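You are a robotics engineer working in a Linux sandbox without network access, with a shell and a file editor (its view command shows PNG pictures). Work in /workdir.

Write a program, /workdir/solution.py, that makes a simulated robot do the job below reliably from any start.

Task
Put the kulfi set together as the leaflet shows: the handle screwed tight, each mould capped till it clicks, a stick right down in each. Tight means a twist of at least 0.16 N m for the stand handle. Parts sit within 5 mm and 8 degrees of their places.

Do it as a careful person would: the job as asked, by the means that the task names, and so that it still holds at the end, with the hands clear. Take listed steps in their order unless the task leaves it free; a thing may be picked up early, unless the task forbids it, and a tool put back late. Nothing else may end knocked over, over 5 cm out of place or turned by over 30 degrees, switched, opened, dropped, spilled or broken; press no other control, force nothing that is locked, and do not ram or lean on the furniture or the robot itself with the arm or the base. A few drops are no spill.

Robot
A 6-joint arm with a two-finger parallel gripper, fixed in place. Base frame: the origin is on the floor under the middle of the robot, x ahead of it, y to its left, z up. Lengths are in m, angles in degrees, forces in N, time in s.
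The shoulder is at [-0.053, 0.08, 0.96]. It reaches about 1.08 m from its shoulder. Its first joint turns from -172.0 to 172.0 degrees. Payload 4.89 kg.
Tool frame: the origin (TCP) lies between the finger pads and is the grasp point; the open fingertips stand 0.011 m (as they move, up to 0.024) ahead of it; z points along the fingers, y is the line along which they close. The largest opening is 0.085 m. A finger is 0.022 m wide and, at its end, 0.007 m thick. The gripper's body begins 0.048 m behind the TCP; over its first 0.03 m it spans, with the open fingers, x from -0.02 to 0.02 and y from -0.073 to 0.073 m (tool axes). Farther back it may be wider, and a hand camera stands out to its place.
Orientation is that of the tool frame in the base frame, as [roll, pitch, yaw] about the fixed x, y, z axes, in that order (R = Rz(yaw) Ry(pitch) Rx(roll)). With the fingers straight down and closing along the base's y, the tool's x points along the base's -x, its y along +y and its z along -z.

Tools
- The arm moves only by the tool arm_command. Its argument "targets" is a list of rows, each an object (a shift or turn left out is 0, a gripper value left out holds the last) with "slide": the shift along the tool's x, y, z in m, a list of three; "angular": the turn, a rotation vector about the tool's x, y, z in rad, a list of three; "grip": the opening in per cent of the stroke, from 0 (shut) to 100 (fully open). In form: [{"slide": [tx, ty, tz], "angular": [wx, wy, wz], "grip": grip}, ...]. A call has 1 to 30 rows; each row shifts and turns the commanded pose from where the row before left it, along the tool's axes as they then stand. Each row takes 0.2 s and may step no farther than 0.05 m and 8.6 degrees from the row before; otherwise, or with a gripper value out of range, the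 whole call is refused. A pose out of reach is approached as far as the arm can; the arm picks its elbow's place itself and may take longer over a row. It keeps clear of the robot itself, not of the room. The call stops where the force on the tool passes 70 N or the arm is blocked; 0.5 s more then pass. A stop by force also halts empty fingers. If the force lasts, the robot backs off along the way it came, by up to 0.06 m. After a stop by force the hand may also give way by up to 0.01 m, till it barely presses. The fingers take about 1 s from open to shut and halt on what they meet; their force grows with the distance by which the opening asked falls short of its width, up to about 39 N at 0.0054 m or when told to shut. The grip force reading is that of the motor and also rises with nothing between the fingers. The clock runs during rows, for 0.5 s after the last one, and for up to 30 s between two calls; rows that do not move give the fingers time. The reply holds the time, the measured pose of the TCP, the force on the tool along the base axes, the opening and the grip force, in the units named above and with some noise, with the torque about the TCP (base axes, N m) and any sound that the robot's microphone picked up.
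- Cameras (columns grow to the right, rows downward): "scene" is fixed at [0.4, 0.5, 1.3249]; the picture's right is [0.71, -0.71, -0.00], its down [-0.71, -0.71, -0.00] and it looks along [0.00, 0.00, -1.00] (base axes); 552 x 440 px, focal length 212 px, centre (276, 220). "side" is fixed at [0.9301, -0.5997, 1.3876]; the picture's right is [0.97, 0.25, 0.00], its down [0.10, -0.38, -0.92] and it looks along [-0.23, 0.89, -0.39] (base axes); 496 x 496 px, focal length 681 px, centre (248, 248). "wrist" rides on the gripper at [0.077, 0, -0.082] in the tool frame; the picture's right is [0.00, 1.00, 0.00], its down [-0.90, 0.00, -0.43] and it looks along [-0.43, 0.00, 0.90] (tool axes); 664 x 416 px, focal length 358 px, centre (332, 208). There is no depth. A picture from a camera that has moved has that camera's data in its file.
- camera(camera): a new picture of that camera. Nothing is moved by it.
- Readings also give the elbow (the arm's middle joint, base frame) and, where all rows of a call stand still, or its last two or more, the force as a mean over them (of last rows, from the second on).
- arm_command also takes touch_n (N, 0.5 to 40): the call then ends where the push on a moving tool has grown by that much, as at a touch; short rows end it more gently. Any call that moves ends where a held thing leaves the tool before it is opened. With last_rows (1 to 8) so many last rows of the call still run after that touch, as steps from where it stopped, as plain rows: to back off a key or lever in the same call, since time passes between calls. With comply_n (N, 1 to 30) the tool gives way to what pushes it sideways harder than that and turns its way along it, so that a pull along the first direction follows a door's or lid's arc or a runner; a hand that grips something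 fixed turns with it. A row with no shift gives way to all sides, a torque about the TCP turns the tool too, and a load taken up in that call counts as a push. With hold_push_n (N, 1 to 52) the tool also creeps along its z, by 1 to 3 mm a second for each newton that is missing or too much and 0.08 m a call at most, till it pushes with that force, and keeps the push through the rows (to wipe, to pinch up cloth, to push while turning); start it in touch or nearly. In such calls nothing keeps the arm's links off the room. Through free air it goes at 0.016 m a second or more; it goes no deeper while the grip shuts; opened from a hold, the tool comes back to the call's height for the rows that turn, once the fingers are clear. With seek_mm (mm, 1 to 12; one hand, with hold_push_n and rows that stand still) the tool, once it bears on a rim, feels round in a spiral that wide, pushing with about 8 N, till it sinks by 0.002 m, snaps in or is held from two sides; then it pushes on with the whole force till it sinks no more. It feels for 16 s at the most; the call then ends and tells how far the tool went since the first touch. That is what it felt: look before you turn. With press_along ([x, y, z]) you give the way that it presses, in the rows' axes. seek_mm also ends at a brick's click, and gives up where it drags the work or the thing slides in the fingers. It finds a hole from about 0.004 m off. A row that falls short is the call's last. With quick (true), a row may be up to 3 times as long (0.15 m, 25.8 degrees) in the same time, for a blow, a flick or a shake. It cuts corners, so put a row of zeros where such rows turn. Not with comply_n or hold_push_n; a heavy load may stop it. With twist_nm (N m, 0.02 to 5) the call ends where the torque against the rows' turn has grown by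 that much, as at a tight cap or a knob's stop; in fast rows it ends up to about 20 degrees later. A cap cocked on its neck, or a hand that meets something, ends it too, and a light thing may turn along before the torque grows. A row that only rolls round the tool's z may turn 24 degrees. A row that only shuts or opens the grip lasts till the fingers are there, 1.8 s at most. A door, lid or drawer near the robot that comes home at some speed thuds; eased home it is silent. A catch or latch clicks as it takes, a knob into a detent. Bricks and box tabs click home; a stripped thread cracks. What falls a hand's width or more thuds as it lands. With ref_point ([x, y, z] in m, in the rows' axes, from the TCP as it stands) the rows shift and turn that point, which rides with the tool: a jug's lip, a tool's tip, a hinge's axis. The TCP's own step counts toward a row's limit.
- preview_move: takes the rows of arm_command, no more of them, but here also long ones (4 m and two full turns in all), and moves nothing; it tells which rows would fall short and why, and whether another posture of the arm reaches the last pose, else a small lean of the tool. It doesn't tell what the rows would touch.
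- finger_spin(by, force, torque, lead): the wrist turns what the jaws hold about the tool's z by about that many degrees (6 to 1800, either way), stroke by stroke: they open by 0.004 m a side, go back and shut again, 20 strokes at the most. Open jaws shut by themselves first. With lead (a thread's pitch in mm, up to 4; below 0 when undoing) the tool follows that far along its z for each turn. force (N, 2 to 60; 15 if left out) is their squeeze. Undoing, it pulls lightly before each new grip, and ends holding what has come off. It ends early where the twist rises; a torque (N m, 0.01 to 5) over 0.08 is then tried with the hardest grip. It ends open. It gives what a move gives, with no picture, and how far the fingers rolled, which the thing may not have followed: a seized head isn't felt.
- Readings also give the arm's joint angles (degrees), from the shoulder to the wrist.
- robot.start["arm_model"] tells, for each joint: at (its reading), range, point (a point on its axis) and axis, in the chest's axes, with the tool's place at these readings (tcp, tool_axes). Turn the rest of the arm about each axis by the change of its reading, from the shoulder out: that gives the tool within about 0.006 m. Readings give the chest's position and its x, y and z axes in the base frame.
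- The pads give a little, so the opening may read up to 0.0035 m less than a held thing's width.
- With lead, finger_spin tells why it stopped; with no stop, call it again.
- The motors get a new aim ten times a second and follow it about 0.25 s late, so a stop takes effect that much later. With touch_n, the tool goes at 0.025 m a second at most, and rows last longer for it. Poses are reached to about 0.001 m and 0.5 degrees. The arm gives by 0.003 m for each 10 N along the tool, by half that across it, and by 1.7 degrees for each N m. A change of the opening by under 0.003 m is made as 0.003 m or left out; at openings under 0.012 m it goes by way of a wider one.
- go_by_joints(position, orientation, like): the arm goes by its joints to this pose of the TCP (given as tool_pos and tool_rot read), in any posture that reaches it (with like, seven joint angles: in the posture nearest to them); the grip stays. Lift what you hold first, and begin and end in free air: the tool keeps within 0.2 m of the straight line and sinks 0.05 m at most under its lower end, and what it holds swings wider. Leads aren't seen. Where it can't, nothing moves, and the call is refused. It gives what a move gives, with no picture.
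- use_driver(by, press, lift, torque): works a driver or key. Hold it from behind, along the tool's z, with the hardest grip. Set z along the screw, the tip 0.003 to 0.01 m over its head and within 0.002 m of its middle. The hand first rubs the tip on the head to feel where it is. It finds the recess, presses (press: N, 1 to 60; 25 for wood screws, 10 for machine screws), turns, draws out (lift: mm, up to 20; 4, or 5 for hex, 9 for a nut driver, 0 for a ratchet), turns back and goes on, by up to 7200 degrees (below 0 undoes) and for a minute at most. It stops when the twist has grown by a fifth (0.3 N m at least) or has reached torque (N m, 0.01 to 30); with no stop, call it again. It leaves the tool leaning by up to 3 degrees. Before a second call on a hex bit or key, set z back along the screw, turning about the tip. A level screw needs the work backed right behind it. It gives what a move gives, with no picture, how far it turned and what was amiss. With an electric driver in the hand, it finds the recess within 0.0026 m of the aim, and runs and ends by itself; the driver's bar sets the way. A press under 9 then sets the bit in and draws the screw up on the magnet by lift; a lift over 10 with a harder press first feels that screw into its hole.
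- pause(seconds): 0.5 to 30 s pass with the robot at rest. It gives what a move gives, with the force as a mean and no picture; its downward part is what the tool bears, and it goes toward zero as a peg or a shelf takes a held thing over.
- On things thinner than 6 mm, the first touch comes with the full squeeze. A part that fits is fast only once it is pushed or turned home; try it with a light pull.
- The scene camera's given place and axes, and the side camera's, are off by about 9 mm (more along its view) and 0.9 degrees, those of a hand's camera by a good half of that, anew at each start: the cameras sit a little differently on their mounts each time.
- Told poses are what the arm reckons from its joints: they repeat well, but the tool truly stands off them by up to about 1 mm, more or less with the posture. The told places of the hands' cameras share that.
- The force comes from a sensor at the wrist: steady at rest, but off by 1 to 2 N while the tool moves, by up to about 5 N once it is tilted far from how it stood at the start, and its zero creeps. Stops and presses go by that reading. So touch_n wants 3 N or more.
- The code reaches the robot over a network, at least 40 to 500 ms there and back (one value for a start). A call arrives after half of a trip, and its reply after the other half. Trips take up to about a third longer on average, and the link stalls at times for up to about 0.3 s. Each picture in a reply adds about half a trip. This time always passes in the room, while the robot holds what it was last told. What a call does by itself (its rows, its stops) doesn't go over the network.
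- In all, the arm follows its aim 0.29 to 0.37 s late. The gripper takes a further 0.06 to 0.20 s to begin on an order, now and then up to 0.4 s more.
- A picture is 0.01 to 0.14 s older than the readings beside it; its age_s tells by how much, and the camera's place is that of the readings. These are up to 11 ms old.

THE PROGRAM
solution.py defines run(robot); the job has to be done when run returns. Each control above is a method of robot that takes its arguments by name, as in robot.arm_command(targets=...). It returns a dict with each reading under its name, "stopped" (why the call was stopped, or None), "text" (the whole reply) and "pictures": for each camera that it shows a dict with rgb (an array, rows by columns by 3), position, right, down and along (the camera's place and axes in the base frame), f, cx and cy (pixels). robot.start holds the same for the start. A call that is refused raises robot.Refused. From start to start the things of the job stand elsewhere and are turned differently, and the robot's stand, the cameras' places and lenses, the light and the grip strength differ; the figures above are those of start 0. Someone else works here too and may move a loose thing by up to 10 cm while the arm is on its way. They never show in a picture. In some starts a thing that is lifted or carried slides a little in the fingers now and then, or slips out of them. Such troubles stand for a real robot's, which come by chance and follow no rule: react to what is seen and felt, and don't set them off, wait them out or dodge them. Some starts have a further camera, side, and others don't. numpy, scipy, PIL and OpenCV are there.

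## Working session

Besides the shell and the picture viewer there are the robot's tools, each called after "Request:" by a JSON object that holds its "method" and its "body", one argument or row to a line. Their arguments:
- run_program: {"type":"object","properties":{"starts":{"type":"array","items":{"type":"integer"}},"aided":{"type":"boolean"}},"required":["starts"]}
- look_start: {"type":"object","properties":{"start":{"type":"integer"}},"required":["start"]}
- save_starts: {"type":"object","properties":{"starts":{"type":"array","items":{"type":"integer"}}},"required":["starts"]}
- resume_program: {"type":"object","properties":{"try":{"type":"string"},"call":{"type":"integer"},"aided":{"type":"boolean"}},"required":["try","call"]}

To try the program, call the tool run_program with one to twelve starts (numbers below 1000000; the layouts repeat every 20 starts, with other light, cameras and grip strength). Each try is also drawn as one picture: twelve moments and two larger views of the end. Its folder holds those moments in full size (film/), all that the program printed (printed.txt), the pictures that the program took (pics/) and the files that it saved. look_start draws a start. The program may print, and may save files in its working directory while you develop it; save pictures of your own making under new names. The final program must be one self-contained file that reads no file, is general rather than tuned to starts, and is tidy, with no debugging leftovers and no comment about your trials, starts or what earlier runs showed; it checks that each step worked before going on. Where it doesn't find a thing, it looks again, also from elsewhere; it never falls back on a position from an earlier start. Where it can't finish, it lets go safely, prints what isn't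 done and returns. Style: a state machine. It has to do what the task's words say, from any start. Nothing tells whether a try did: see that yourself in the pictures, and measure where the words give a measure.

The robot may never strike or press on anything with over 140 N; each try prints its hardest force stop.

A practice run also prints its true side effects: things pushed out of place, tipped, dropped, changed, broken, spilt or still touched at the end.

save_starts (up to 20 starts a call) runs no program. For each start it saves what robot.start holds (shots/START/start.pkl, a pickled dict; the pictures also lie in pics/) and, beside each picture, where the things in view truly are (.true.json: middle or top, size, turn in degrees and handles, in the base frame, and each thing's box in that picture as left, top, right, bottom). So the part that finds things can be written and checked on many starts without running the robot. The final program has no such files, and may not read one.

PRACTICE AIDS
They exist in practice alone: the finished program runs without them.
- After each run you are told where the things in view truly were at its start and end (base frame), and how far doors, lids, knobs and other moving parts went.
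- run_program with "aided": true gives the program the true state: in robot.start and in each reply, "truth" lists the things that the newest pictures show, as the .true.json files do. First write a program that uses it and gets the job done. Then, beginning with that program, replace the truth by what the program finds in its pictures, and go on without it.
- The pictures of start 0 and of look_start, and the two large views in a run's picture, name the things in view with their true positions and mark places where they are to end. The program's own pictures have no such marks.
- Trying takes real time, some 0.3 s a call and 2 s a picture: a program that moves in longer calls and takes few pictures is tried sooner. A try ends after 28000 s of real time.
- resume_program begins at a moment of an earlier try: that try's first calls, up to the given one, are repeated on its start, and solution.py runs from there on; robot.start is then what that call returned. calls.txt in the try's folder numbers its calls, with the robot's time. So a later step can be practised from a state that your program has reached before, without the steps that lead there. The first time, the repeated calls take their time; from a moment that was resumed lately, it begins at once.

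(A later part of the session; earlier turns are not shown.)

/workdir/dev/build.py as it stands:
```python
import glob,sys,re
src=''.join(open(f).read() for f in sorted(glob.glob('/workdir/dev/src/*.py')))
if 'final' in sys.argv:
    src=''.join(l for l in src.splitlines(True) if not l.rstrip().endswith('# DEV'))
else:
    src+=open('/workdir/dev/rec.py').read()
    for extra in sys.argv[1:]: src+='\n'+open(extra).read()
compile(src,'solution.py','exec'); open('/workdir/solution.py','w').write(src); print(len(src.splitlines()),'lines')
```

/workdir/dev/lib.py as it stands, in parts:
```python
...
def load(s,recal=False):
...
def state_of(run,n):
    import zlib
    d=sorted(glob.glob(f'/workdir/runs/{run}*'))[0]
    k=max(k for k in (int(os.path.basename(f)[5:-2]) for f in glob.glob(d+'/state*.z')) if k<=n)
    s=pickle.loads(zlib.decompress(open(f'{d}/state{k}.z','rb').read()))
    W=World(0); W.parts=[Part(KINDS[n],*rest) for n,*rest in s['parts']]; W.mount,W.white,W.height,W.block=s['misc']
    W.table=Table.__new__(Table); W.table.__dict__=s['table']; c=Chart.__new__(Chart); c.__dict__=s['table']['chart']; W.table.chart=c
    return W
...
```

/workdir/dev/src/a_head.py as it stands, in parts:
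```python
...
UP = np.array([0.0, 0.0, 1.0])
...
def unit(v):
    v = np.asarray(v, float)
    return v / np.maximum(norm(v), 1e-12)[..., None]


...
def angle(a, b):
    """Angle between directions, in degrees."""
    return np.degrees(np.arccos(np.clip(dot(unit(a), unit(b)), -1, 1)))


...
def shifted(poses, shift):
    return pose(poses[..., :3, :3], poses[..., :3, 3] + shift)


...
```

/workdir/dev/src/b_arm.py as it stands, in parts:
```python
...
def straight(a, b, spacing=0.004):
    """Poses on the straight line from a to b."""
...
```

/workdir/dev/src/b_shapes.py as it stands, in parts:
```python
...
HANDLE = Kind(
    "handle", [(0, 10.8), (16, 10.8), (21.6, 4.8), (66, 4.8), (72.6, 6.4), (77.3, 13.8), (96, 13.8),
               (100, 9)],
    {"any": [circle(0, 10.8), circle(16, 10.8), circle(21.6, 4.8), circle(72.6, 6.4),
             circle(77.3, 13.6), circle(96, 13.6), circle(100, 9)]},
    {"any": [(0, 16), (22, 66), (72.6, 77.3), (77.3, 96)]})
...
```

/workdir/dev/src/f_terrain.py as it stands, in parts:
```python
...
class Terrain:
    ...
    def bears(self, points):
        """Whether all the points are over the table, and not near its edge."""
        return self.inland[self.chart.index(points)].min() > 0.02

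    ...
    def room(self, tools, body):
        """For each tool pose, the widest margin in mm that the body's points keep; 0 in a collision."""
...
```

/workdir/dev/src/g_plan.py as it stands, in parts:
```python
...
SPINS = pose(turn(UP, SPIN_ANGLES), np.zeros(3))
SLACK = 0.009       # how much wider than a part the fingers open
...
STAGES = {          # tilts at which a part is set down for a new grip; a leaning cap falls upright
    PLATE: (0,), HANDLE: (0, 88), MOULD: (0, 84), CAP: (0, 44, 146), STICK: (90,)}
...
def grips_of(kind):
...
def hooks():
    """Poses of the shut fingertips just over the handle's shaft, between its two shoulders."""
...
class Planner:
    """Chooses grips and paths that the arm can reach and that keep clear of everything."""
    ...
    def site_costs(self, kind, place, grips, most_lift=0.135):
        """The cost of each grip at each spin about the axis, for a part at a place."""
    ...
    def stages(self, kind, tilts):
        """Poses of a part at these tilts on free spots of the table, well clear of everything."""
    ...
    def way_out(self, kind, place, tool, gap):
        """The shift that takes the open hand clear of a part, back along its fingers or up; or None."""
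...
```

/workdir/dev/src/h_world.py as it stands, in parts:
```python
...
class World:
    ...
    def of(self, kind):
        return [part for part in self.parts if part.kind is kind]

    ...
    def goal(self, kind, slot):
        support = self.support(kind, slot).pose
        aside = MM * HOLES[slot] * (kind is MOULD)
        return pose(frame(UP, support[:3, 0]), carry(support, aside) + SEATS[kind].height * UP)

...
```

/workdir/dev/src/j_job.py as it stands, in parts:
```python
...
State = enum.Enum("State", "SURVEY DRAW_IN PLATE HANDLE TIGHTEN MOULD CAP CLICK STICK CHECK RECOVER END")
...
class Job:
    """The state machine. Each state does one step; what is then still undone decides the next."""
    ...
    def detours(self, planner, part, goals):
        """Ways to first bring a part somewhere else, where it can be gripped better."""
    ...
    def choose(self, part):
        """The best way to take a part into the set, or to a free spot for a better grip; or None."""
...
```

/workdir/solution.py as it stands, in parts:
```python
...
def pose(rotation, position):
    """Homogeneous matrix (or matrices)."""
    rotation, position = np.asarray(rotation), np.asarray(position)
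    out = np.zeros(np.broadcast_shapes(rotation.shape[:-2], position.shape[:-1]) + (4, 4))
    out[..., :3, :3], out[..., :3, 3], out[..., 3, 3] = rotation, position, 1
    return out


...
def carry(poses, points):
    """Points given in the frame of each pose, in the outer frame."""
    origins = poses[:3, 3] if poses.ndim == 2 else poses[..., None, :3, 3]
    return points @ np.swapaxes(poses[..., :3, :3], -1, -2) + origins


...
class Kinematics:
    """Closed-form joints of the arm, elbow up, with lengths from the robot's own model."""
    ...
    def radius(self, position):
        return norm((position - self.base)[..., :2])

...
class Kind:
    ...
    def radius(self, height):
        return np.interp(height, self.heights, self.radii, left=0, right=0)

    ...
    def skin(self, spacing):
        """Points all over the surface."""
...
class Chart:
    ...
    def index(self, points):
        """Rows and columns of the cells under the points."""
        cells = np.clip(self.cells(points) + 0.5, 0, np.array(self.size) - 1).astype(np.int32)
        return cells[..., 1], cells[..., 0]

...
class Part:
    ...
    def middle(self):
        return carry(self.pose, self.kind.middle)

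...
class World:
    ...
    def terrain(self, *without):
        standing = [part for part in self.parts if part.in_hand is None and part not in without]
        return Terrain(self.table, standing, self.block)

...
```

View /workdir/v/s.png

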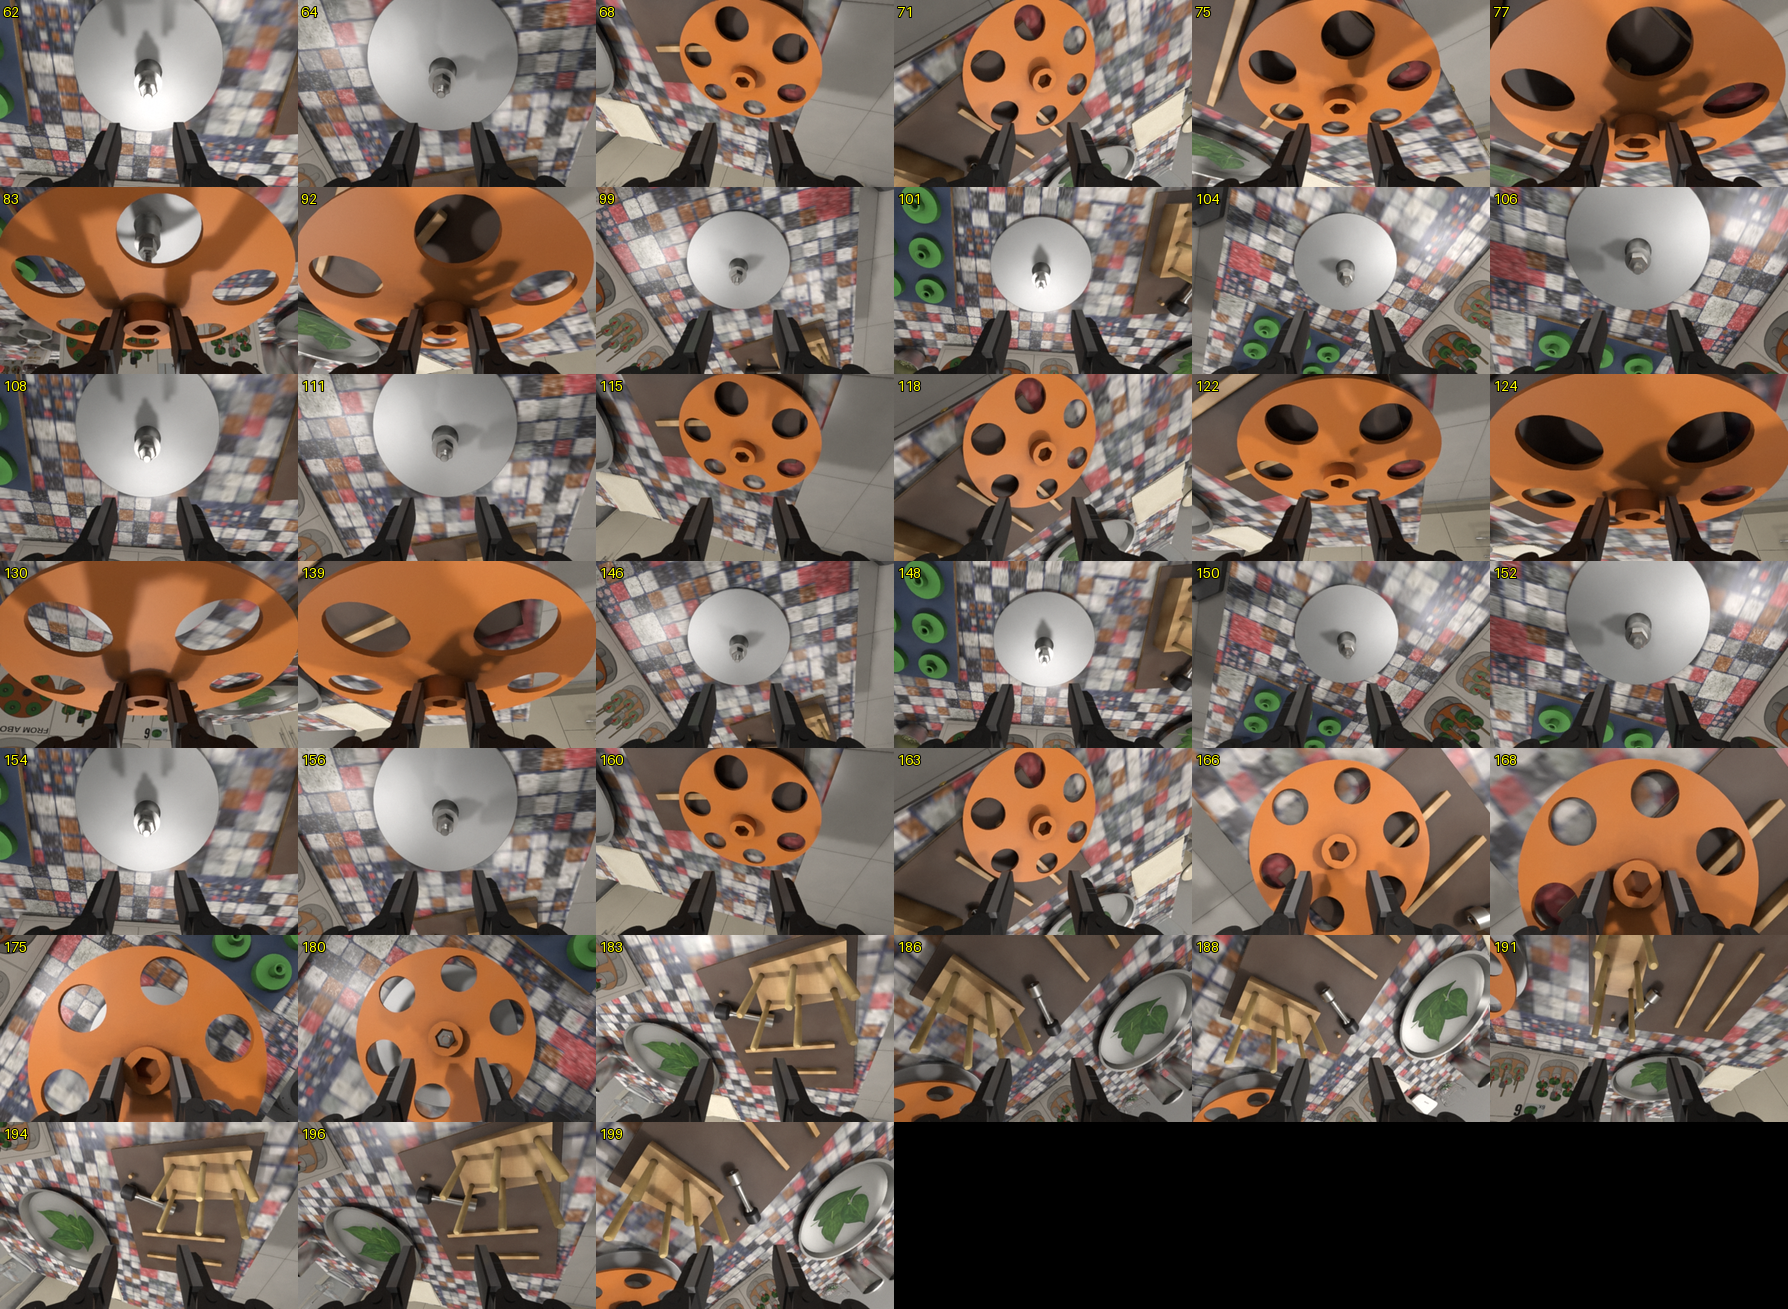

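```bash
cd /workdir; for d in runs/*_start*; do s=${d##*start}; s=${s%%_*}; if [ $((s%20)) -eq 8 ] && [ -f $d/log.txt ]; then echo "== $d"; grep -n "# way \(plate\|handle\)\|SETBACK" $d/log.txt | cut -c1-220 | head -12; fi; done; cat dev/t55.py | head -40; cat dev/lib.py | head -60
```

```text
== runs/008_start8
== runs/009_start108
== runs/013_start128
89:   # way plate [0.095 0.975 0.783] cost 2.348838955716829 slot 0 width 0.032 pitch 25.000000000000004 tilts [20.496869731271246, 25.000000000000004]
122:   # SETBACK no grip on the handle was found
160:   # SETBACK no grip on the handle was found
198:   # SETBACK no grip on the handle was found
236:   # SETBACK no grip on the handle was found
274:   # SETBACK no grip on the handle was found
312:   # SETBACK no grip on the handle was found
350:   # SETBACK no grip on the handle was found
388:   # SETBACK no grip on the handle was found
== runs/015_start148
91:   # way plate [0.095 0.976 0.783] cost 2.3728657495285645 slot 0 width 0.032 pitch 25.000000000000004 tilts [20.54380826850364, 25.000000000000004]
199:   # way handle [0.304 0.947 0.781] cost 19.798407899190707 slot None width 0.0 pitch 120.00000000000001 tilts [33.34929540894534, 33.34929540894534]
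219:   # way handle [0.236 0.906 0.781] cost 9.07687500298866 slot None width 0.0096 pitch 120.00000000000001 tilts [32.51143883223806, 32.000000000000014]
228:   # SETBACK the fingers met something on the way to the handle
255:   # way handle [0.252 0.915 0.781] cost 8.495088470710083 slot None width 0.0096 pitch 105.00000000000001 tilts [17.711082922092142, 16.99999999999999]
283:   # way handle [0.443 0.594 0.773] cost 2.7201930923193745 slot 0 width 0.0096 pitch 50.0 tilts [37.74945295882059, 50.0]
494:   # SETBACK the cap slipped out of the fingers
646:   # SETBACK the cap slipped out of the fingers
668:   # SETBACK the cap is not where it was
694:   # SETBACK the cap is not where it was
== runs/025_start308
90:   # way plate [0.096 0.976 0.782] cost 2.3482501230858635 slot 0 width 0.032 pitch 25.000000000000004 tilts [20.52735348384672, 25.000000000000004]
107:   # SETBACK the plate slipped out of the fingers
128:   # way plate [0.098 0.976 0.782] cost 2.7492410136314653 slot 0 width 0.032 pitch 24.999999999999975 tilts [19.964471235131438, 24.99999999999999]
165:   # way handle [0.305 0.946 0.78 ] cost 19.774466944928243 slot None width 0.0 pitch 120.00000000000001 tilts [33.26477235100864, 33.26477235100864]
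203:   # way handle [0.252 0.916 0.78 ] cost 8.095081141810404 slot None width 0.0096 pitch 104.99999999999999 tilts [17.027209052231143, 16.99999999999999]
246:   # way handle [0.327 0.72  0.772] cost 2.750108847993288 slot 0 width 0.027600000000000003 pitch 45.0 tilts [42.45104484079963, 45.00000000000001]
468:   # SETBACK the cap slipped out of the fingers
630:   # SETBACK the cap slipped out of the fingers
698:   # SETBACK the cap slipped out of the fingers
762:   # SETBACK the cap slipped out of the fingers
828:   # SETBACK the cap slipped out of the fingers
889:   # SETBACK the cap slipped out of the fingers
== runs/030_start408
91:   # way plate [0.095 0.976 0.783] cost 2.350494827178373 slot 0 width 0.032 pitch 25.000000000000004 tilts [20.550908359221886, 25.000000000000004]
125:   # way handle [0.305 0.946 0.782] cost 11.887912926228452 slot None width 0.027600000000000003 pitch 110.0 tilts [23.228488896932024, 21.999999999999996]
170:   # way handle [0.838 0.284 0.773] cost 2.7848668045288134 slot 0 width 0.0096 pitch 45.00000000000001 tilts [43.360539223091166, 45.00000000000001]
== runs/032_start428
91:   # way plate [0.095 0.976 0.783] cost 2.3644010943457254 slot 0 width 0.032 pitch 25.000000000000004 tilts [20.565403756148868, 25.000000000000004]
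127:   # way handle [0.305 0.947 0.781] cost 11.832639421332058 slot None width 0.027600000000000003 pitch 110.0 tilts [23.533660560826508, 21.999999999999996]
171:   # way handle [0.84  0.288 0.774] cost 2.774264960795904 slot 0 width 0.0096 pitch 45.00000000000001 tilts [43.01902605947881, 45.00000000000001]
== runs/041_start528
91:   # way plate [0.095 0.976 0.782] cost 2.3510899657956705 slot 0 width 0.032 pitch 24.99999999999999 tilts [20.617206991637566, 25.000000000000004]
125:   # way handle [0.307 0.942 0.781] cost 15.559506561702616 slot None width 0.027600000000000003 pitch 110.00000000000003 tilts [22.99380317420334, 22.000000000000032]
169:   # way handle [0.333 0.722 0.772] cost 2.730824961721267 slot 0 width 0.0096 pitch 45.0 tilts [42.28312277516248, 45.0]
235:   # SETBACK the mould slipped out of the fingers
494:   # SETBACK the cap slipped out of the fingers
713:   # SETBACK the stick slipped out of the fingers
779:   # SETBACK the stick slipped out of the fingers
844:   # SETBACK the stick slipped out of the fingers
from lib import *
import re
for d in sorted(glob.glob('/workdir/runs/04[01]*')):
    run=os.path.basename(d); L=open(d+'/log.txt').read().splitlines(); cams=[]
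    for l in L:
        m=re.match(r'(\d+) camera',l)
        if m: cams.append(int(m.group(1)))
        if l.startswith('   # refit stick None 2'):
            W=state_of(run,cams[-2]); V=[view_of(run,n,W) for n in cams[-2:]]
            ps=[p for p in W.loose(STICK) if p.pose[2,2]<0.995]
            if not ps: continue
            p=min(ps,key=lambda p:norm(p.middle-V[0].eye)); out=[]
            for spread in (rest_of(STICK,p.pose).spread,(4,2,5,0,6,4),(6,3,6,0,8,4)):
                P,s=W.fit(p,V,spread); out.append(f"{s or 0:.2f} t{angle(P[:3,2],UP):3.0f} z{mid(STICK,P)[2]*1000:.0f} d{norm(mid(STICK,P)-p.middle)*1000:2.0f}")
            print(run[-3:],cams[-1],f"{angle(p.pose[:3,2],UP):3.0f}",' | '.join(out))
import sys,glob,pickle,time,os
from data import *
for f in sorted(glob.glob('/workdir/dev/src/*.py')): exec(compile(open(f).read(),f,'exec'))
def rundir(s): return sorted(glob.glob(f'/workdir/runs/*_start{s}'))[-1] if not isinstance(s,str) else '/workdir/runs/'+s
def toolpose(r): return pose(Rotation.from_euler('xyz',r['tool_rot'],degrees=True).as_matrix(),r['tool_pos'])
def load(s,recal=False):
    d=rundir(s); C=calls(d); P=pics(d,C); V=[]
    for p in P:
        v=View(p,toolpose(p['arm']),p['arm']['finger_gap']); v.tag=p['tag']; v.n=p['n']; v.truth=p['truth']; V.append(v)
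    f=d+'/cal.pkl'
    if recal or not os.path.exists(f): pickle.dump(calibrate(V,0.76),open(f,'wb'))
    M,h=pickle.load(open(f,'rb'))
    W=white_of([v for v in V if v.tag.startswith('survey')])
    for v in V: v.mount(M); v.develop(W)
    T={}
    for v in V:
        for t in v.truth or []:
            L=T.setdefault(t['name'],[])
            if not any(np.linalg.norm(np.array(t['centre'])-o['centre'])<0.015 for o in L): L.append(t)
    return V,h,T,M,C[0][2]
def patch(v,c,half,s=4,ex=None,ey=None):
    "picture resampled on a plane through c; s px per mm"
    a=(np.arange(int(2*half*s))+.5)/s-half
    if ex is None: ex,ey=np.array([1.,0,0]),np.array([0,1.,0])
    X=np.asarray(c)+MM*(a[None,:,None]*ex-a[:,None,None]*ey)
    return cv2.remap(v.rgb,v.project(X).astype(np.float32),None,cv2.INTER_CUBIC)

def overlay(v,items,c=None,half=60,zoom=4):
    "crop round c with model edges drawn"
    uv=v.project(np.asarray(c)); hp=half*MM*v.focal/norm(v.eye-c); n=int(half*2*zoom); k=n/(2*hp)
    A=np.array([[k,0,n/2-k*uv[0]],[0,k,n/2-k*uv[1]]]); im=cv2.warpAffine(v.rgb,A,(n,n),flags=cv2.INTER_CUBIC)
    for kind,P in items:
        for cue,p,t in kind.edges(carry(inverse(P),v.eye[None])[0]):
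            p=carry(P,p); p=p[v.sees(p)]
            for q in v.project(p)@A[:,:2].T+A[:,2]: cv2.circle(im,(int(q[0]*16),int(q[1]*16)),14,(255,0,255) if cue=='any' else (0,255,255),-1,cv2.LINE_AA,4)
    return im
def mid(kind,P): return carry(P,kind.middle[None])[0]
NAMES={'stand':'kulfi stand','plate':'mould plate','handle':'stand handle','mould':'kulfi mould','cap':'mould cap','stick':'bamboo stick'}
import builtins
builtins.LOG=lambda *a:None
np.set_printoptions(suppress=True,linewidth=250,precision=3)
KINDS={k.name:k for k in COUNTS}
def world_of(s):
    parts,tb,block,h=pickle.load(open(f'/workdir/v/w{s}.pkl','rb')); W=World(h); W.block=block
    W.parts=[Part(KINDS[n],P,sl) for n,P,sl in parts]
    W.table=Table.__new__(Table); W.table.__dict__=tb; c=Chart.__new__(Chart); c.__dict__=tb['chart']; W.table.chart=c
    return W,Kinematics(pickle.load(open(f'/workdir/shots/{s%20}/start.pkl','rb')))
def run_views(d,recal=False):
    d=sorted(glob.glob(f'/workdir/runs/{d}*'))[0]; C=calls(d); V=[]
    for p in pics(d,C):
        v=View(p,toolpose(p['arm']),p['arm']['finger_gap']); v.n=p['n']; v.truth=p['truth']; v.arm=p['arm']; V.append(v)
    f=d+'/cal.pkl'
    if recal or not os.path.exists(f): pickle.dump(calibrate(V[:18],0.76),open(f,'wb'))
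    M,h=pickle.load(open(f,'rb')); W=white_of(V[:18])
    for v in V: v.mount(M); v.develop(W)
    return {v.n:v for v in V},h,C

def state_of(run,n):
    import zlib
    d=sorted(glob.glob(f'/workdir/runs/{run}*'))[0]
```

```bash
cd /workdir/dev; rm -rf src_bak6; cp -r src src_bak6; cat > x9.py <<'E'
# dev experiment: stop once the handle is tight, and give up soon
_next=Job.next_state
def next_state(self):
    return State.END if any(p.fast for p in self.world.of(HANDLE)) else _next(self)
Job.next_state=next_state
PATIENCE=4
E
python build.py x9.py
```

```text
2124 lines
```

```bash
cd /workdir; wc -l solution.py; tail -8 solution.py; sed -n 60,120p dev/lib.py
```

```text
2124 solution.py
        return state

# dev experiment: stop once the handle is tight, and give up soon
_next=Job.next_state
def next_state(self):
    return State.END if any(p.fast for p in self.world.of(HANDLE)) else _next(self)
Job.next_state=next_state
PATIENCE=4
    d=sorted(glob.glob(f'/workdir/runs/{run}*'))[0]
    k=max(k for k in (int(os.path.basename(f)[5:-2]) for f in glob.glob(d+'/state*.z')) if k<=n)
    s=pickle.loads(zlib.decompress(open(f'{d}/state{k}.z','rb').read()))
    W=World(0); W.parts=[Part(KINDS[n],*rest) for n,*rest in s['parts']]; W.mount,W.white,W.height,W.block=s['misc']
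    W.table=Table.__new__(Table); W.table.__dict__=s['table']; c=Chart.__new__(Chart); c.__dict__=s['table']['chart']; W.table.chart=c
    return W
def view_of(run,n,W,_c={}):
    d=sorted(glob.glob(f'/workdir/runs/{run}*'))[0]
    if d not in _c: _c.clear(); _c[d]=calls(d)
    C=_c[d]; p=dict(C[n][2]['picture']); p['rgb']=cv2.imdecode(p['rgb'],cv2.IMREAD_COLOR)
    r=next(C[k][2] for k in range(n,-1,-1) if 'tool_pos' in C[k][2])
    v=View(p,toolpose(r),r['finger_gap']); W.develop(v); v.n=n; v.C=C; return v
```

Request:
{"method": "run_program", "body": {
  "starts": [61008]
}}

```text
start 61008: the program ran to its end; ended at 364 s after 133 calls; force stops 0; side effects: none; picture: runs/045_start61008/film.png
truly, at the start (base frame, m): kulfi stand middle [0.51, 0.789, 0.796], turned -23.0 degrees; mould plate middle [0.095, 0.976, 0.782], turned 148.0 degrees; kulfi mould middle [0.651, 0.444, 0.805], turned -50.0 degrees; bamboo stick middle [0.246, 0.824, 0.83], turned -36.0 degrees; kulfi mould middle [0.706, 0.49, 0.805], turned -50.0 degrees; bamboo stick middle [0.27, 0.857, 0.83], turned -36.0 degrees; kulfi mould middle [0.773, 0.517, 0.805], turned 0.0 degrees; bamboo stick middle [0.293, 0.889, 0.83], turned -36.0 degrees; kulfi mould middle [0.683, 0.36, 0.805], turned -111.0 degrees; bamboo stick middle [0.277, 0.802, 0.83], turned -36.0 degrees; kulfi mould middle [0.756, 0.419, 0.805], turned -71.0 degrees; bamboo stick middle [0.301, 0.834, 0.83], turned -36.0 degrees; kulfi mould middle [0.819, 0.469, 0.805], turned 34.0 degrees; bamboo stick middle [0.324, 0.867, 0.83], turned -36.0 degrees; stand handle middle [0.307, 0.942, 0.781], turned -151.0 degrees; mould cap middle [0.556, 0.559, 0.779], turned -50.0 degrees
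truly, at the end (base frame, m): kulfi stand middle [0.455, 0.718, 0.796], turned -16.0 degrees; mould plate middle [0.455, 0.718, 0.811], turned 105.0 degrees; kulfi mould middle [0.651, 0.444, 0.805], turned -50.0 degrees; bamboo stick middle [0.246, 0.824, 0.83], turned -36.0 degrees; kulfi mould middle [0.706, 0.49, 0.805], turned -50.0 degrees; bamboo stick middle [0.27, 0.857, 0.83], turned -36.0 degrees; kulfi mould middle [0.773, 0.517, 0.805], turned 0.0 degrees; bamboo stick middle [0.293, 0.889, 0.83], turned -36.0 degrees; kulfi mould middle [0.683, 0.36, 0.805], turned -111.0 degrees; bamboo stick middle [0.277, 0.802, 0.83], turned -36.0 degrees; kulfi mould middle [0.756, 0.419, 0.805], turned -71.0 degrees; bamboo stick middle [0.301, 0.834, 0.83], turned -36.0 degrees; kulfi mould middle [0.819, 0.469, 0.805], turned 34.0 degrees; bamboo stick middle [0.324, 0.867, 0.83], turned -36.0 degrees; stand handle middle [0.307, 0.942, 0.781], turned -151.0 degrees; mould cap middle [0.556, 0.559, 0.779], turned -50.0 degrees
survey: the stand is not where it was
handle: no grip on the handle was found
handle: no grip on the handle was found
handle: no grip on the handle was found
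handle: no grip on the handle was found
Not done: handle, tighten, mould, cap, stick, check
```

```bash
cd /workdir/dev; python build.py final; md5sum ../solution.py; grep -n "#" ../runs/045_start61008/log.txt | cut -c1-230 | head -70; ls ../runs/045_start61008/state*; cat > t56.py <<'E'
from lib import *
K=Kinematics(pickle.load(open('/workdir/shots/8/start.pkl','rb')))
ims=[]
for run,n in (('045_start61008',110),('041_start528',100),('032_start428',100),('025_start308',135)):
    W=state_of(run,n); h=W.of(HANDLE)[0]; T=W.terrain(h)
    print(run,h.middle,h.pose[:3,2],'radius',K.radius(h.middle))
    r,c=T.chart.index(h.middle[None]); r,c=int(r[0]),int(c[0]); n=220
    m=T.maps[0][r-n:r+n,c-n:c+n]
    im=cv2.applyColorMap(np.uint8(np.clip(np.sqrt(m.astype(float))*20,0,255)),cv2.COLORMAP_JET)
    rr,cc=T.chart.index(carry(h.pose,HANDLE.skin(0.002))); im[rr-r+n,cc-c+n]=255
    ims.append(im[::-1])
cv2.imwrite('/workdir/v/s.png',np.hstack(ims))
E
python t56.py
```

```text
2054 lines
8d92612aaa8f0905159e4c18a2e2f9b1  ../solution.py
1:   # STATE SURVEY
17:   # busy [98.709 80.633 62.653 44.686 26.737  8.68  -9.318] [5.638 6.539 8.29  8.663 7.971 5.236 4.178]
40:   # calibrated 0.758878154838829 [ 2.569 -4.165 11.047]
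41:   # search stand 1 [(0.18, 0, array([0.509, 0.789, 0.796]))]
42:   # refit plate 0 18 0.03789018872260515 [ 4.118 -3.15   0.742] [ -0.074  -0.026 -36.03 ]
43:   # search plate 1 [(0.21, 9, array([0.094, 0.976, 0.782]))]
44:   # search handle 1 []
45:   # search mould 6 [(0.13, 0, array([0.706, 0.49 , 0.804])), (0.12, 0, array([0.651, 0.444, 0.804])), (0.11, 0, array([0.683, 0.36 , 0.804])), (0.11, 0, array([0.756, 0.419, 0.804])), (0.1, 0, array([0.773, 0.517, 0.804])), (0
46:   # search cap 6 [(0.12, 3, array([0.556, 0.558, 0.779])), (0.11, 3, array([0.667, 0.65 , 0.778])), (0.11, 3, array([0.603, 0.501, 0.779])), (0.1, 3, array([0.659, 0.547, 0.778])), (0.1, 3, array([0.612, 0.604, 0.778])), (0.09
47:   # search stick 6 [(0.13, 1, array([0.294, 0.89 , 0.829])), (0.13, 0, array([0.246, 0.824, 0.829])), (0.13, 1, array([0.324, 0.868, 0.829])), (0.11, 0, array([0.277, 0.802, 0.829])), (0.1, 0, array([0.3  , 0.835, 0.829])), (0
48:   # search handle^ 1 [(0.11, 88, array([0.306, 0.942, 0.78 ]))]
58:   # refit stand 0 3 0.09176065585205924 [ 5.579 -4.718  0.306] [-0.014  0.117 18.985]
59:   # SETBACK the stand is not where it was
60:   # STATE RECOVER
70:   # refit stand 0 3 0.09540354330758277 [-1.894  0.274 -2.955] [ -0.031  -0.066 -14.472]
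71:   # refit stand 0 3 0.5678675374694514 [-0.211 -0.494  0.228] [-0.004  0.1    5.582]
72:   # refit stand 0 3 0.5686561865282806 [-0.008  0.006  0.034] [0.007 0.032 0.142]
73:   # refit cap None 3 0.6202629165922225 [ 0.684 -0.734 -0.763] [-2.323  0.787  0.068]
81:   # refit stand 0 3 0.5704179992572777 [-0.058 -0.188 -0.277] [-0.13  -0.042  0.783]
82:   # STATE PLATE
90:   # refit plate None 2 0.6138540789532695 [ 0.537 -0.057 -0.841] [ 0.222 -0.019 -0.024]
91:   # way plate [0.095 0.976 0.781] cost 2.349804924635396 slot 0 width 0.032 pitch 25.000000000000004 tilts [20.65104429855797, 25.000000000000004]
96:   # refit plate None 1 0.6777294186906551 [ 0.002 -0.072  0.189] [-0.045  0.055 -0.068]
98:   # reached plate [ 1.099  0.404 -0.52 ]
100:   # refit plate None 1 0.63434814977478 [ 0.275 -0.099  0.1  ] [ 0.023 -0.015  0.014]
107:   # held plate [0.603 0.603 0.604 0.604] [-0.271 -0.162  0.132] [0.033 0.017 0.259]
108:   # refit stand 0 1 0.49127364146579283 [ 0.27   0.315 -0.062] [ 0.039  0.031 -0.199]
109:   # offer [0. 0. 0.]
112:   # lowered plate 5.0 True [0.158 0.056 0.136]
116:   # refit plate 0 1 0.6517365055512894 [ 0.417 -0.217  0.142] [0.035 0.008 0.01 ]
117:   # STATE HANDLE
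124:   # refit handle None 2 0.5062951989129391 [ 0.594  0.635 -0.613] [ 0.175 -0.048 -0.006]
125:   # SETBACK no grip on the handle was found
126:   # STATE RECOVER
135:   # refit plate 0 3 0.5636140296977322 [ 0.21  -0.332 -0.774] [ 0.038  0.017 -0.312]
136:   # refit stick None 3 0.5182626427301225 [-2.504 -1.422  0.307] [-0.443  1.342 -0.002]
137:   # refit stick None 3 0.48346433290790264 [ 0.502 -0.348 -0.176] [ 0.03  -0.244  0.001]
138:   # refit stick None 3 0.5218459936507812 [ 0.668 -1.056 -0.265] [-0.321 -0.429 -0.   ]
139:   # refit stick None 3 0.5457043935084105 [ 0.461 -0.274 -0.284] [ 0.183  0.005 -0.001]
140:   # refit stick None 3 0.46363248633790877 [ 0.467 -0.065 -0.216] [ 0.194 -0.09  -0.   ]
141:   # refit stick None 3 0.4774401999958873 [ 0.526 -0.577 -0.811] [-0.279 -0.237 -0.002]
142:   # refit handle 0 3 None [0. 0. 0.] [0. 0. 0.]
143:   # search handle 1 [(0.18, 88, array([0.307, 0.942, 0.779]))]
144:   # STATE HANDLE
150:   # refit handle None 2 0.5047608360739223 [-0.126 -0.063  0.033] [-0.039 -0.038  0.001]
151:   # SETBACK no grip on the handle was found
152:   # STATE RECOVER
161:   # refit plate 0 3 0.5899440410711705 [ 0.291 -0.084 -0.448] [ 0.016  0.006 -0.082]
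162:   # refit stick None 3 0.5198958970086003 [-0.138  0.242 -0.803] [-0.04   0.068 -0.   ]
163:   # refit stick None 3 0.49498623813788717 [ 0.07   0.267 -0.103] [ 0.011 -0.05  -0.   ]
164:   # refit stick None 3 0.5111844097645478 [ 0.141  0.265 -0.019] [ 0.037 -0.028  0.   ]
165:   # refit stick None 3 0.555617688072897 [ 0.063  0.218 -0.122] [-0.01  -0.017 -0.001]
166:   # refit stick None 3 0.4543243527854699 [ 0.544  0.255 -0.317] [ 0.047 -0.303 -0.001]
167:   # refit stick None 3 0.47177140148304814 [-0.173  0.327 -0.262] [0.028 0.091 0.   ]
168:   # refit handle 0 3 None [0. 0. 0.] [0. 0. 0.]
169:   # search handle 1 [(0.17, 88, array([0.307, 0.942, 0.779]))]
170:   # STATE HANDLE
176:   # refit handle None 2 0.49745252971419884 [-0.244 -0.284  0.665] [ 0.003  0.237 -0.001]
177:   # SETBACK no grip on the handle was found
178:   # STATE RECOVER
187:   # refit plate 0 3 0.5678754255264978 [ 0.269 -0.424 -0.392] [ 0.01   0.012 -0.025]
188:   # refit stick None 3 0.5220837973171416 [ 0.165 -0.178  0.286] [-0.038  0.09  -0.   ]
189:   # refit stick None 3 0.4842303869747798 [-0.198 -0.036  0.687] [-0.055 -0.046  0.   ]
190:   # refit stick None 3 0.5168330256441694 [ 0.311 -0.099 -0.307] [-0.021 -0.048  0.   ]
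191:   # refit stick None 3 0.5413419374053218 [-0.32   0.062  0.342] [0.034 0.019 0.   ]
192:   # refit stick None 3 0.4570613019807081 [ 0.183 -0.032  0.07 ] [ 0.048  0.036 -0.   ]
193:   # refit stick None 3 0.47382915186231295 [ 0.299 -0.189 -0.206] [-0.034 -0.036 -0.   ]
194:   # refit handle 0 3 None [0. 0. 0.] [0. 0. 0.]
195:   # search handle 1 [(0.18, 88, array([0.307, 0.942, 0.779]))]
196:   # STATE HANDLE
../runs/045_start61008/state100.z
../runs/045_start61008/state105.z
../runs/045_start61008/state113.z
../runs/045_start61008/state118.z
../runs/045_start61008/state126.z
../runs/045_start61008/state46.z
../runs/045_start61008/state62.z
../runs/045_start61008/state86.z
../runs/045_start61008/state92.z
045_start61008 [0.307 0.942 0.779] [0.87  0.491 0.039] radius 0.9735353015216444
041_start528 [0.307 0.942 0.781] [0.87  0.491 0.041] radius 0.9741153869758167
032_start428 [0.308 0.943 0.781] [0.871 0.489 0.041] radius 0.9748237312415684
025_start308 [0.308 0.942 0.78 ] [0.871 0.49  0.046] radius 0.9738356754846049Traceback (most recent call last):
  File "/workdir/dev/t56.py", line 12, in <module>
    cv2.imwrite('/workdir/v/s.png',np.hstack(ims))
                                   ~~~~~~~~~^^^^^
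    return _nx.concatenate(arrs, 1, dtype=dtype, casting=casting)
           ~~~~~~~~~~~~~~~^^^^^^^^^^^^^^^^^^^^^^^^^^^^^^^^^^^^^^^
ValueError: all the input array dimensions except for the concatenation axis must match exactly, but along dimension 0, the array at index 0 has size 370 and the array at index 1 has size 372
```

```bash
cd /workdir/dev; sed -i 's/m=T.maps\[0\]\[r-n:r+n,c-n:c+n\]/m=np.pad(T.maps[0],n)[r:r+2*n,c:c+2*n]/' t56.py; python t56.py; cat > t57.py <<'E'
from lib import *
K=Kinematics(pickle.load(open('/workdir/shots/8/start.pkl','rb')))
for run,n in (('045_start61008',110),('045_start61008',126),('041_start528',100),('032_start428',100),('025_start308',135)):
    W=state_of(run,n); h=W.of(HANDLE)[0]; P=Planner(K,W.terrain(h))
    G=grips_of(HANDLE); c=P.site_costs(HANDLE,h.pose,G)
    print(run,[(round(angle(G[k].tool[:3,2],-UP)),G[k].width,G[k].cost,round(c[k].min(),1)) for k in np.flatnonzero(np.isfinite(c.min(1)))])
    H=hooks(); c=P.site_costs(HANDLE,h.pose,H); c[:, (h.pose @ SPINS)[:, 2, 0] > -0.85] = np.inf
    print('  hooks',[(k,round(c[k].min(),1)) for k in np.flatnonzero(np.isfinite(c.min(1)))])
    core = HANDLE.skin(0.003) * [0.6, 0.6, 1]
    for length in (0.02,0.04,0.06,0.08):
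        for sign in (1,-1):
            end=shifted(h.pose, sign * length * unit(h.pose[:3, 2] * [1, 1, 0]))
            e=P.site_costs(HANDLE,end,H)
            print('   ',sign*length,P.terrain.room(straight(h.pose, end), (core, np.ones(len(core)))).min(),(c+e).min(), P.site_costs(HANDLE,end,G).min())
E
python t57.py
```

```text
045_start61008 [0.307 0.942 0.779] [0.87  0.491 0.039] radius 0.9735353015216444
041_start528 [0.307 0.942 0.781] [0.87  0.491 0.041] radius 0.9741153869758167
032_start428 [0.308 0.943 0.781] [0.871 0.489 0.041] radius 0.9748237312415684
025_start308 [0.308 0.942 0.78 ] [0.871 0.49  0.046] radius 0.9738356754846049
045_start61008 []
  hooks [(np.int64(57), np.float64(8.2)), (np.int64(58), np.float64(8.7)), (np.int64(59), np.float64(4.5)), (np.int64(61), np.float64(3.7))]
    0.02 8.0 inf 4.891494937386397
    -0.02 8.0 7.623646659306338 2.4895258887149305
    0.04 8.0 inf inf
    -0.04 8.0 7.3168407761785055 0.9546561627080994
    0.06 8.0 inf 4.072392645289246
    -0.06 8.0 6.9696180576995985 1.0327665175858793
    0.08 8.0 inf 3.0078408814091793
    -0.08 8.0 6.797985992610208 0.9550214959959462
045_start61008 []
  hooks [(np.int64(57), np.float64(8.3)), (np.int64(58), np.float64(5.7)), (np.int64(59), np.float64(4.5)), (np.int64(61), np.float64(3.7))]
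    0.02 8.0 inf 7.399207153501756
    -0.02 8.0 7.666519633391002 2.6631117232897195
    0.04 8.0 inf inf
    -0.04 8.0 7.335291534479305 0.9696079658688093
    0.06 8.0 inf 4.069918687297033
    -0.06 8.0 6.988068649904996 1.0323346312288395
    0.08 8.0 inf 3.0291248634643413
    -0.08 8.0 6.990962797357927 0.9547074839154747
041_start528 [(110, 0.027600000000000003, 1.2, np.float64(7.7)), (110, 0.027600000000000003, 1.2, np.float64(7.5))]
  hooks [(np.int64(57), np.float64(8.3)), (np.int64(58), np.float64(8.7)), (np.int64(59), np.float64(4.5)), (np.int64(61), np.float64(3.7))]
    0.02 8.0 inf 7.397603218757119
    -0.02 8.0 7.672914734665389 2.4923432235327274
    0.04 8.0 inf 4.294744139350268
    -0.04 8.0 7.351705110245776 0.9557836903730448
    0.06 8.0 inf 4.071368452599532
    -0.06 8.0 7.0044786048186936 1.0342451164930053
    0.08 8.0 inf 3.030254256308927
    -0.08 8.0 7.0073692643276315 0.9560951524387943
032_start428 [(110, 0.027600000000000003, 1.2, np.float64(7.7)), (110, 0.027600000000000003, 4, np.float64(4.8)), (110, 0.027600000000000003, 1.2, np.float64(4.5)), (110, 0.027600000000000003, 4, np.float64(4.6))]
  hooks [(np.int64(59), np.float64(4.6)), (np.int64(61), np.float64(3.7))]
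    0.02 8.0 inf 4.476156082890783
    -0.02 8.0 7.785228628830457 2.6700678640753948
    0.04 8.0 inf 7.1387473858045745
    -0.04 8.0 7.412183998357085 0.957064025451453
    0.06 8.0 inf 4.4567993551267655
    -0.06 8.0 7.064967786576471 1.0356924096895166
    0.08 8.0 inf 3.0582114011324517
    -0.08 8.0 7.067868842716216 0.9573773797292199
025_start308 []
  hooks [(np.int64(57), np.float64(8.2)), (np.int64(58), np.float64(8.7)), (np.int64(59), np.float64(4.5)), (np.int64(61), np.float64(3.7))]
    0.02 8.0 inf 7.384148221673258
    -0.02 8.0 7.657322193931133 6.806524425429053
    0.04 8.0 inf inf
    -0.04 8.0 7.373941161846226 0.9603785815170123
    0.06 8.0 inf 4.0301661355647855
    -0.06 8.0 7.026727790778109 1.0400484943456136
    0.08 8.0 inf 2.9821461535101053
    -0.08 8.0 7.029632393981022 0.9607461754141308
```

View /workdir/v/s.png

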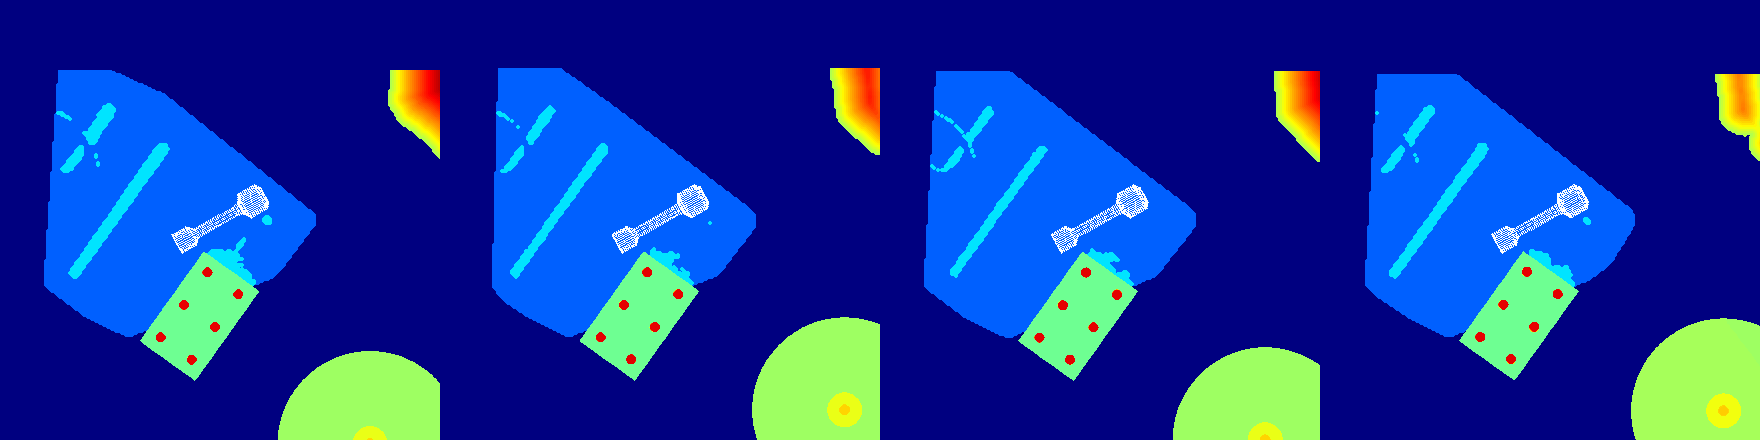

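```bash
cd /workdir/dev; cat > t58.py <<'E'
from lib import *
import types
K=Kinematics(pickle.load(open('/workdir/shots/8/start.pkl','rb')))
def job_of(W):
    J=Job.__new__(Job); J.world=W; J.kinematics=K; J.tried=collections.Counter()
    J.hand=types.SimpleNamespace(planner=lambda *w: Planner(K,W.terrain(*w))); return J
for run,n in (('045_start61008',110),('045_start61008',126),('025_start308',135)):
    W=state_of(run,n); h=W.of(HANDLE)[0]; P=Planner(K,W.terrain(h)); J=job_of(W)
    st=P.stages(HANDLE,STAGES[HANDLE]); print(run,'stages',len(st))
    core = HANDLE.skin(0.003) * [0.6, 0.6, 1]
    t=time.time()
    ways=list(J.detours(P,h,[W.goal(HANDLE,0)])); print(time.time()-t)
    for w in ways:
        print('  way',w.cost,hooks().index(w.grip) if not w.grip.width else w.grip.width,(w.end-h.pose)[:3,3],[P.way_out(HANDLE,pl,pl@w.tool,w.grip.width+SLACK) for pl in (h.pose,w.end)],[P.way_out(HANDLE,pl,pl@w.tool,w.grip.width) for pl in (h.pose,w.end)])
    for l in (0.02,0.04,0.06,0.08):
        end=shifted(h.pose, -l * unit(h.pose[:3, 2] * [1, 1, 0])); print('  bears',l,P.terrain.bears(carry(end,core)))
    print('choose',J.choose(h) is not None)
E
python t58.py
```

```text
045_start61008 stages 30
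25.860479593276978
  way 27.449682732480937 59 [-0.017 -0.01   0.   ] [None, None] [array([-0.023, -0.008,  0.038]), array([-0.023, -0.008,  0.038])]
  way 22.217286603231454 59 [-0.035 -0.02   0.   ] [None, None] [array([-0.023, -0.008,  0.038]), array([-0.023, -0.008,  0.038])]
  way 21.024640711625974 59 [-0.052 -0.029  0.   ] [None, None] [array([-0.023, -0.008,  0.038]), array([-0.023, -0.008,  0.038])]
  way 20.54385501506468 59 [-0.07  -0.039  0.   ] [None, None] [array([-0.023, -0.008,  0.038]), array([-0.023, -0.008,  0.038])]
  bears 0.02 True
  bears 0.04 True
  bears 0.06 True
  bears 0.08 True
choose False
045_start61008 stages 30
25.392646074295044
  way 28.14804311325233 59 [-0.017 -0.01   0.   ] [None, None] [array([-0.023, -0.008,  0.038]), array([-0.023, -0.008,  0.038])]
  way 22.93388461065091 59 [-0.035 -0.02   0.   ] [None, None] [array([-0.023, -0.008,  0.038]), array([-0.023, -0.008,  0.038])]
  way 21.042660438670026 59 [-0.052 -0.029  0.   ] [None, None] [array([-0.023, -0.008,  0.038]), array([-0.023, -0.008,  0.038])]
  way 20.5615651208901 59 [-0.07  -0.039  0.   ] [None, None] [array([-0.023, -0.008,  0.038]), array([-0.023, -0.008,  0.038])]
  bears 0.02 True
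  bears 0.04 True
  bears 0.06 True
  bears 0.08 True
choose False
025_start308 stages 36
29.141955614089966
  way 31.79711313372292 59 [-0.017 -0.01   0.   ] [None, None] [array([-0.023, -0.008,  0.038]), array([-0.023, -0.008,  0.038])]
  way 23.884694485171458 59 [-0.035 -0.02   0.   ] [None, None] [array([-0.023, -0.008,  0.038]), array([-0.023, -0.008,  0.038])]
  way 21.08804341692013 59 [-0.052 -0.029  0.   ] [None, None] [array([-0.023, -0.008,  0.038]), array([-0.023, -0.008,  0.038])]
  way 20.609703490489416 59 [-0.07  -0.039  0.   ] [None, None] [array([-0.023, -0.008,  0.038]), array([-0.023, -0.008,  0.038])]
  bears 0.02 True
  bears 0.04 True
  bears 0.06 True
  bears 0.08 True
choose False
```

```bash
cd /workdir; cat > solution.py <<'E'
import cv2
def run(robot):
    s=robot.start
    print({k:s[k] for k in ('time','tool_pos','tool_rot','wrist_force','moment','finger_gap','grasp_force','stopped') if k in s})
    print(s.get('text','')[:600])
    r=robot.pause(seconds=1)
    print({k:r[k] for k in r if k not in ('text','pictures')})
    robot.camera(camera='wrist')
E
sed -n 104,116p runs/045_start61008/log.txt | cut -c1-250
```

```text
79 arm_command 13  [0.4502, 0.7112, 0.9512] j6 0.8 F [0.3, 0.6, -2.1] Mz 0.04 g 0.0332 43.4 t 171.2  
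80 arm_command 3  [0.4497, 0.7113, 0.9059] j6 0.8 F [1.1, -0.1, -2.0] Mz 0.11 g 0.0332 43.9 t 172.7  
81 camera 
   # held plate [0.603 0.603 0.604 0.604] [-0.271 -0.162  0.132] [0.033 0.017 0.259]
   # refit stand 0 1 0.49127364146579283 [ 0.27   0.315 -0.062] [ 0.039  0.031 -0.199]
   # offer [0. 0. 0.]
82 arm_command 2  [0.4497, 0.7113, 0.868] j6 1.3 F [0.4, -0.1, -1.4] Mz 0.08 g 0.0332 43.7 t 175.1  
83 arm_command 10 {'touch_n': 5.0} [0.4491, 0.7111, 0.8315] j6 1.3 F [0.2, 0.1, -0.4] Mz 0.06 g 0.0332 43.6 t 177.8 stopped in row 10: the force on the tool changed by as much as was asked; the commanded pose now lies on the r 
   # lowered plate 5.0 True [0.158 0.056 0.136]
84 arm_command 1  [0.4491, 0.7111, 0.8315] j6 1.3 F [0.5, 0.3, -0.4] Mz 0.06 g 0.0432 0.1 t 179.1  
85 arm_command 4  [0.4368, 0.6967, 0.8722] j6 1.3 F [0.5, 0.0, -1.3] Mz 0.07 g 0.0432 0.0 t 180.8  
86 camera 
   # refit plate 0 1 0.6517365055512894 [ 0.417 -0.217  0.142] [0.035 0.008 0.01 ]
```

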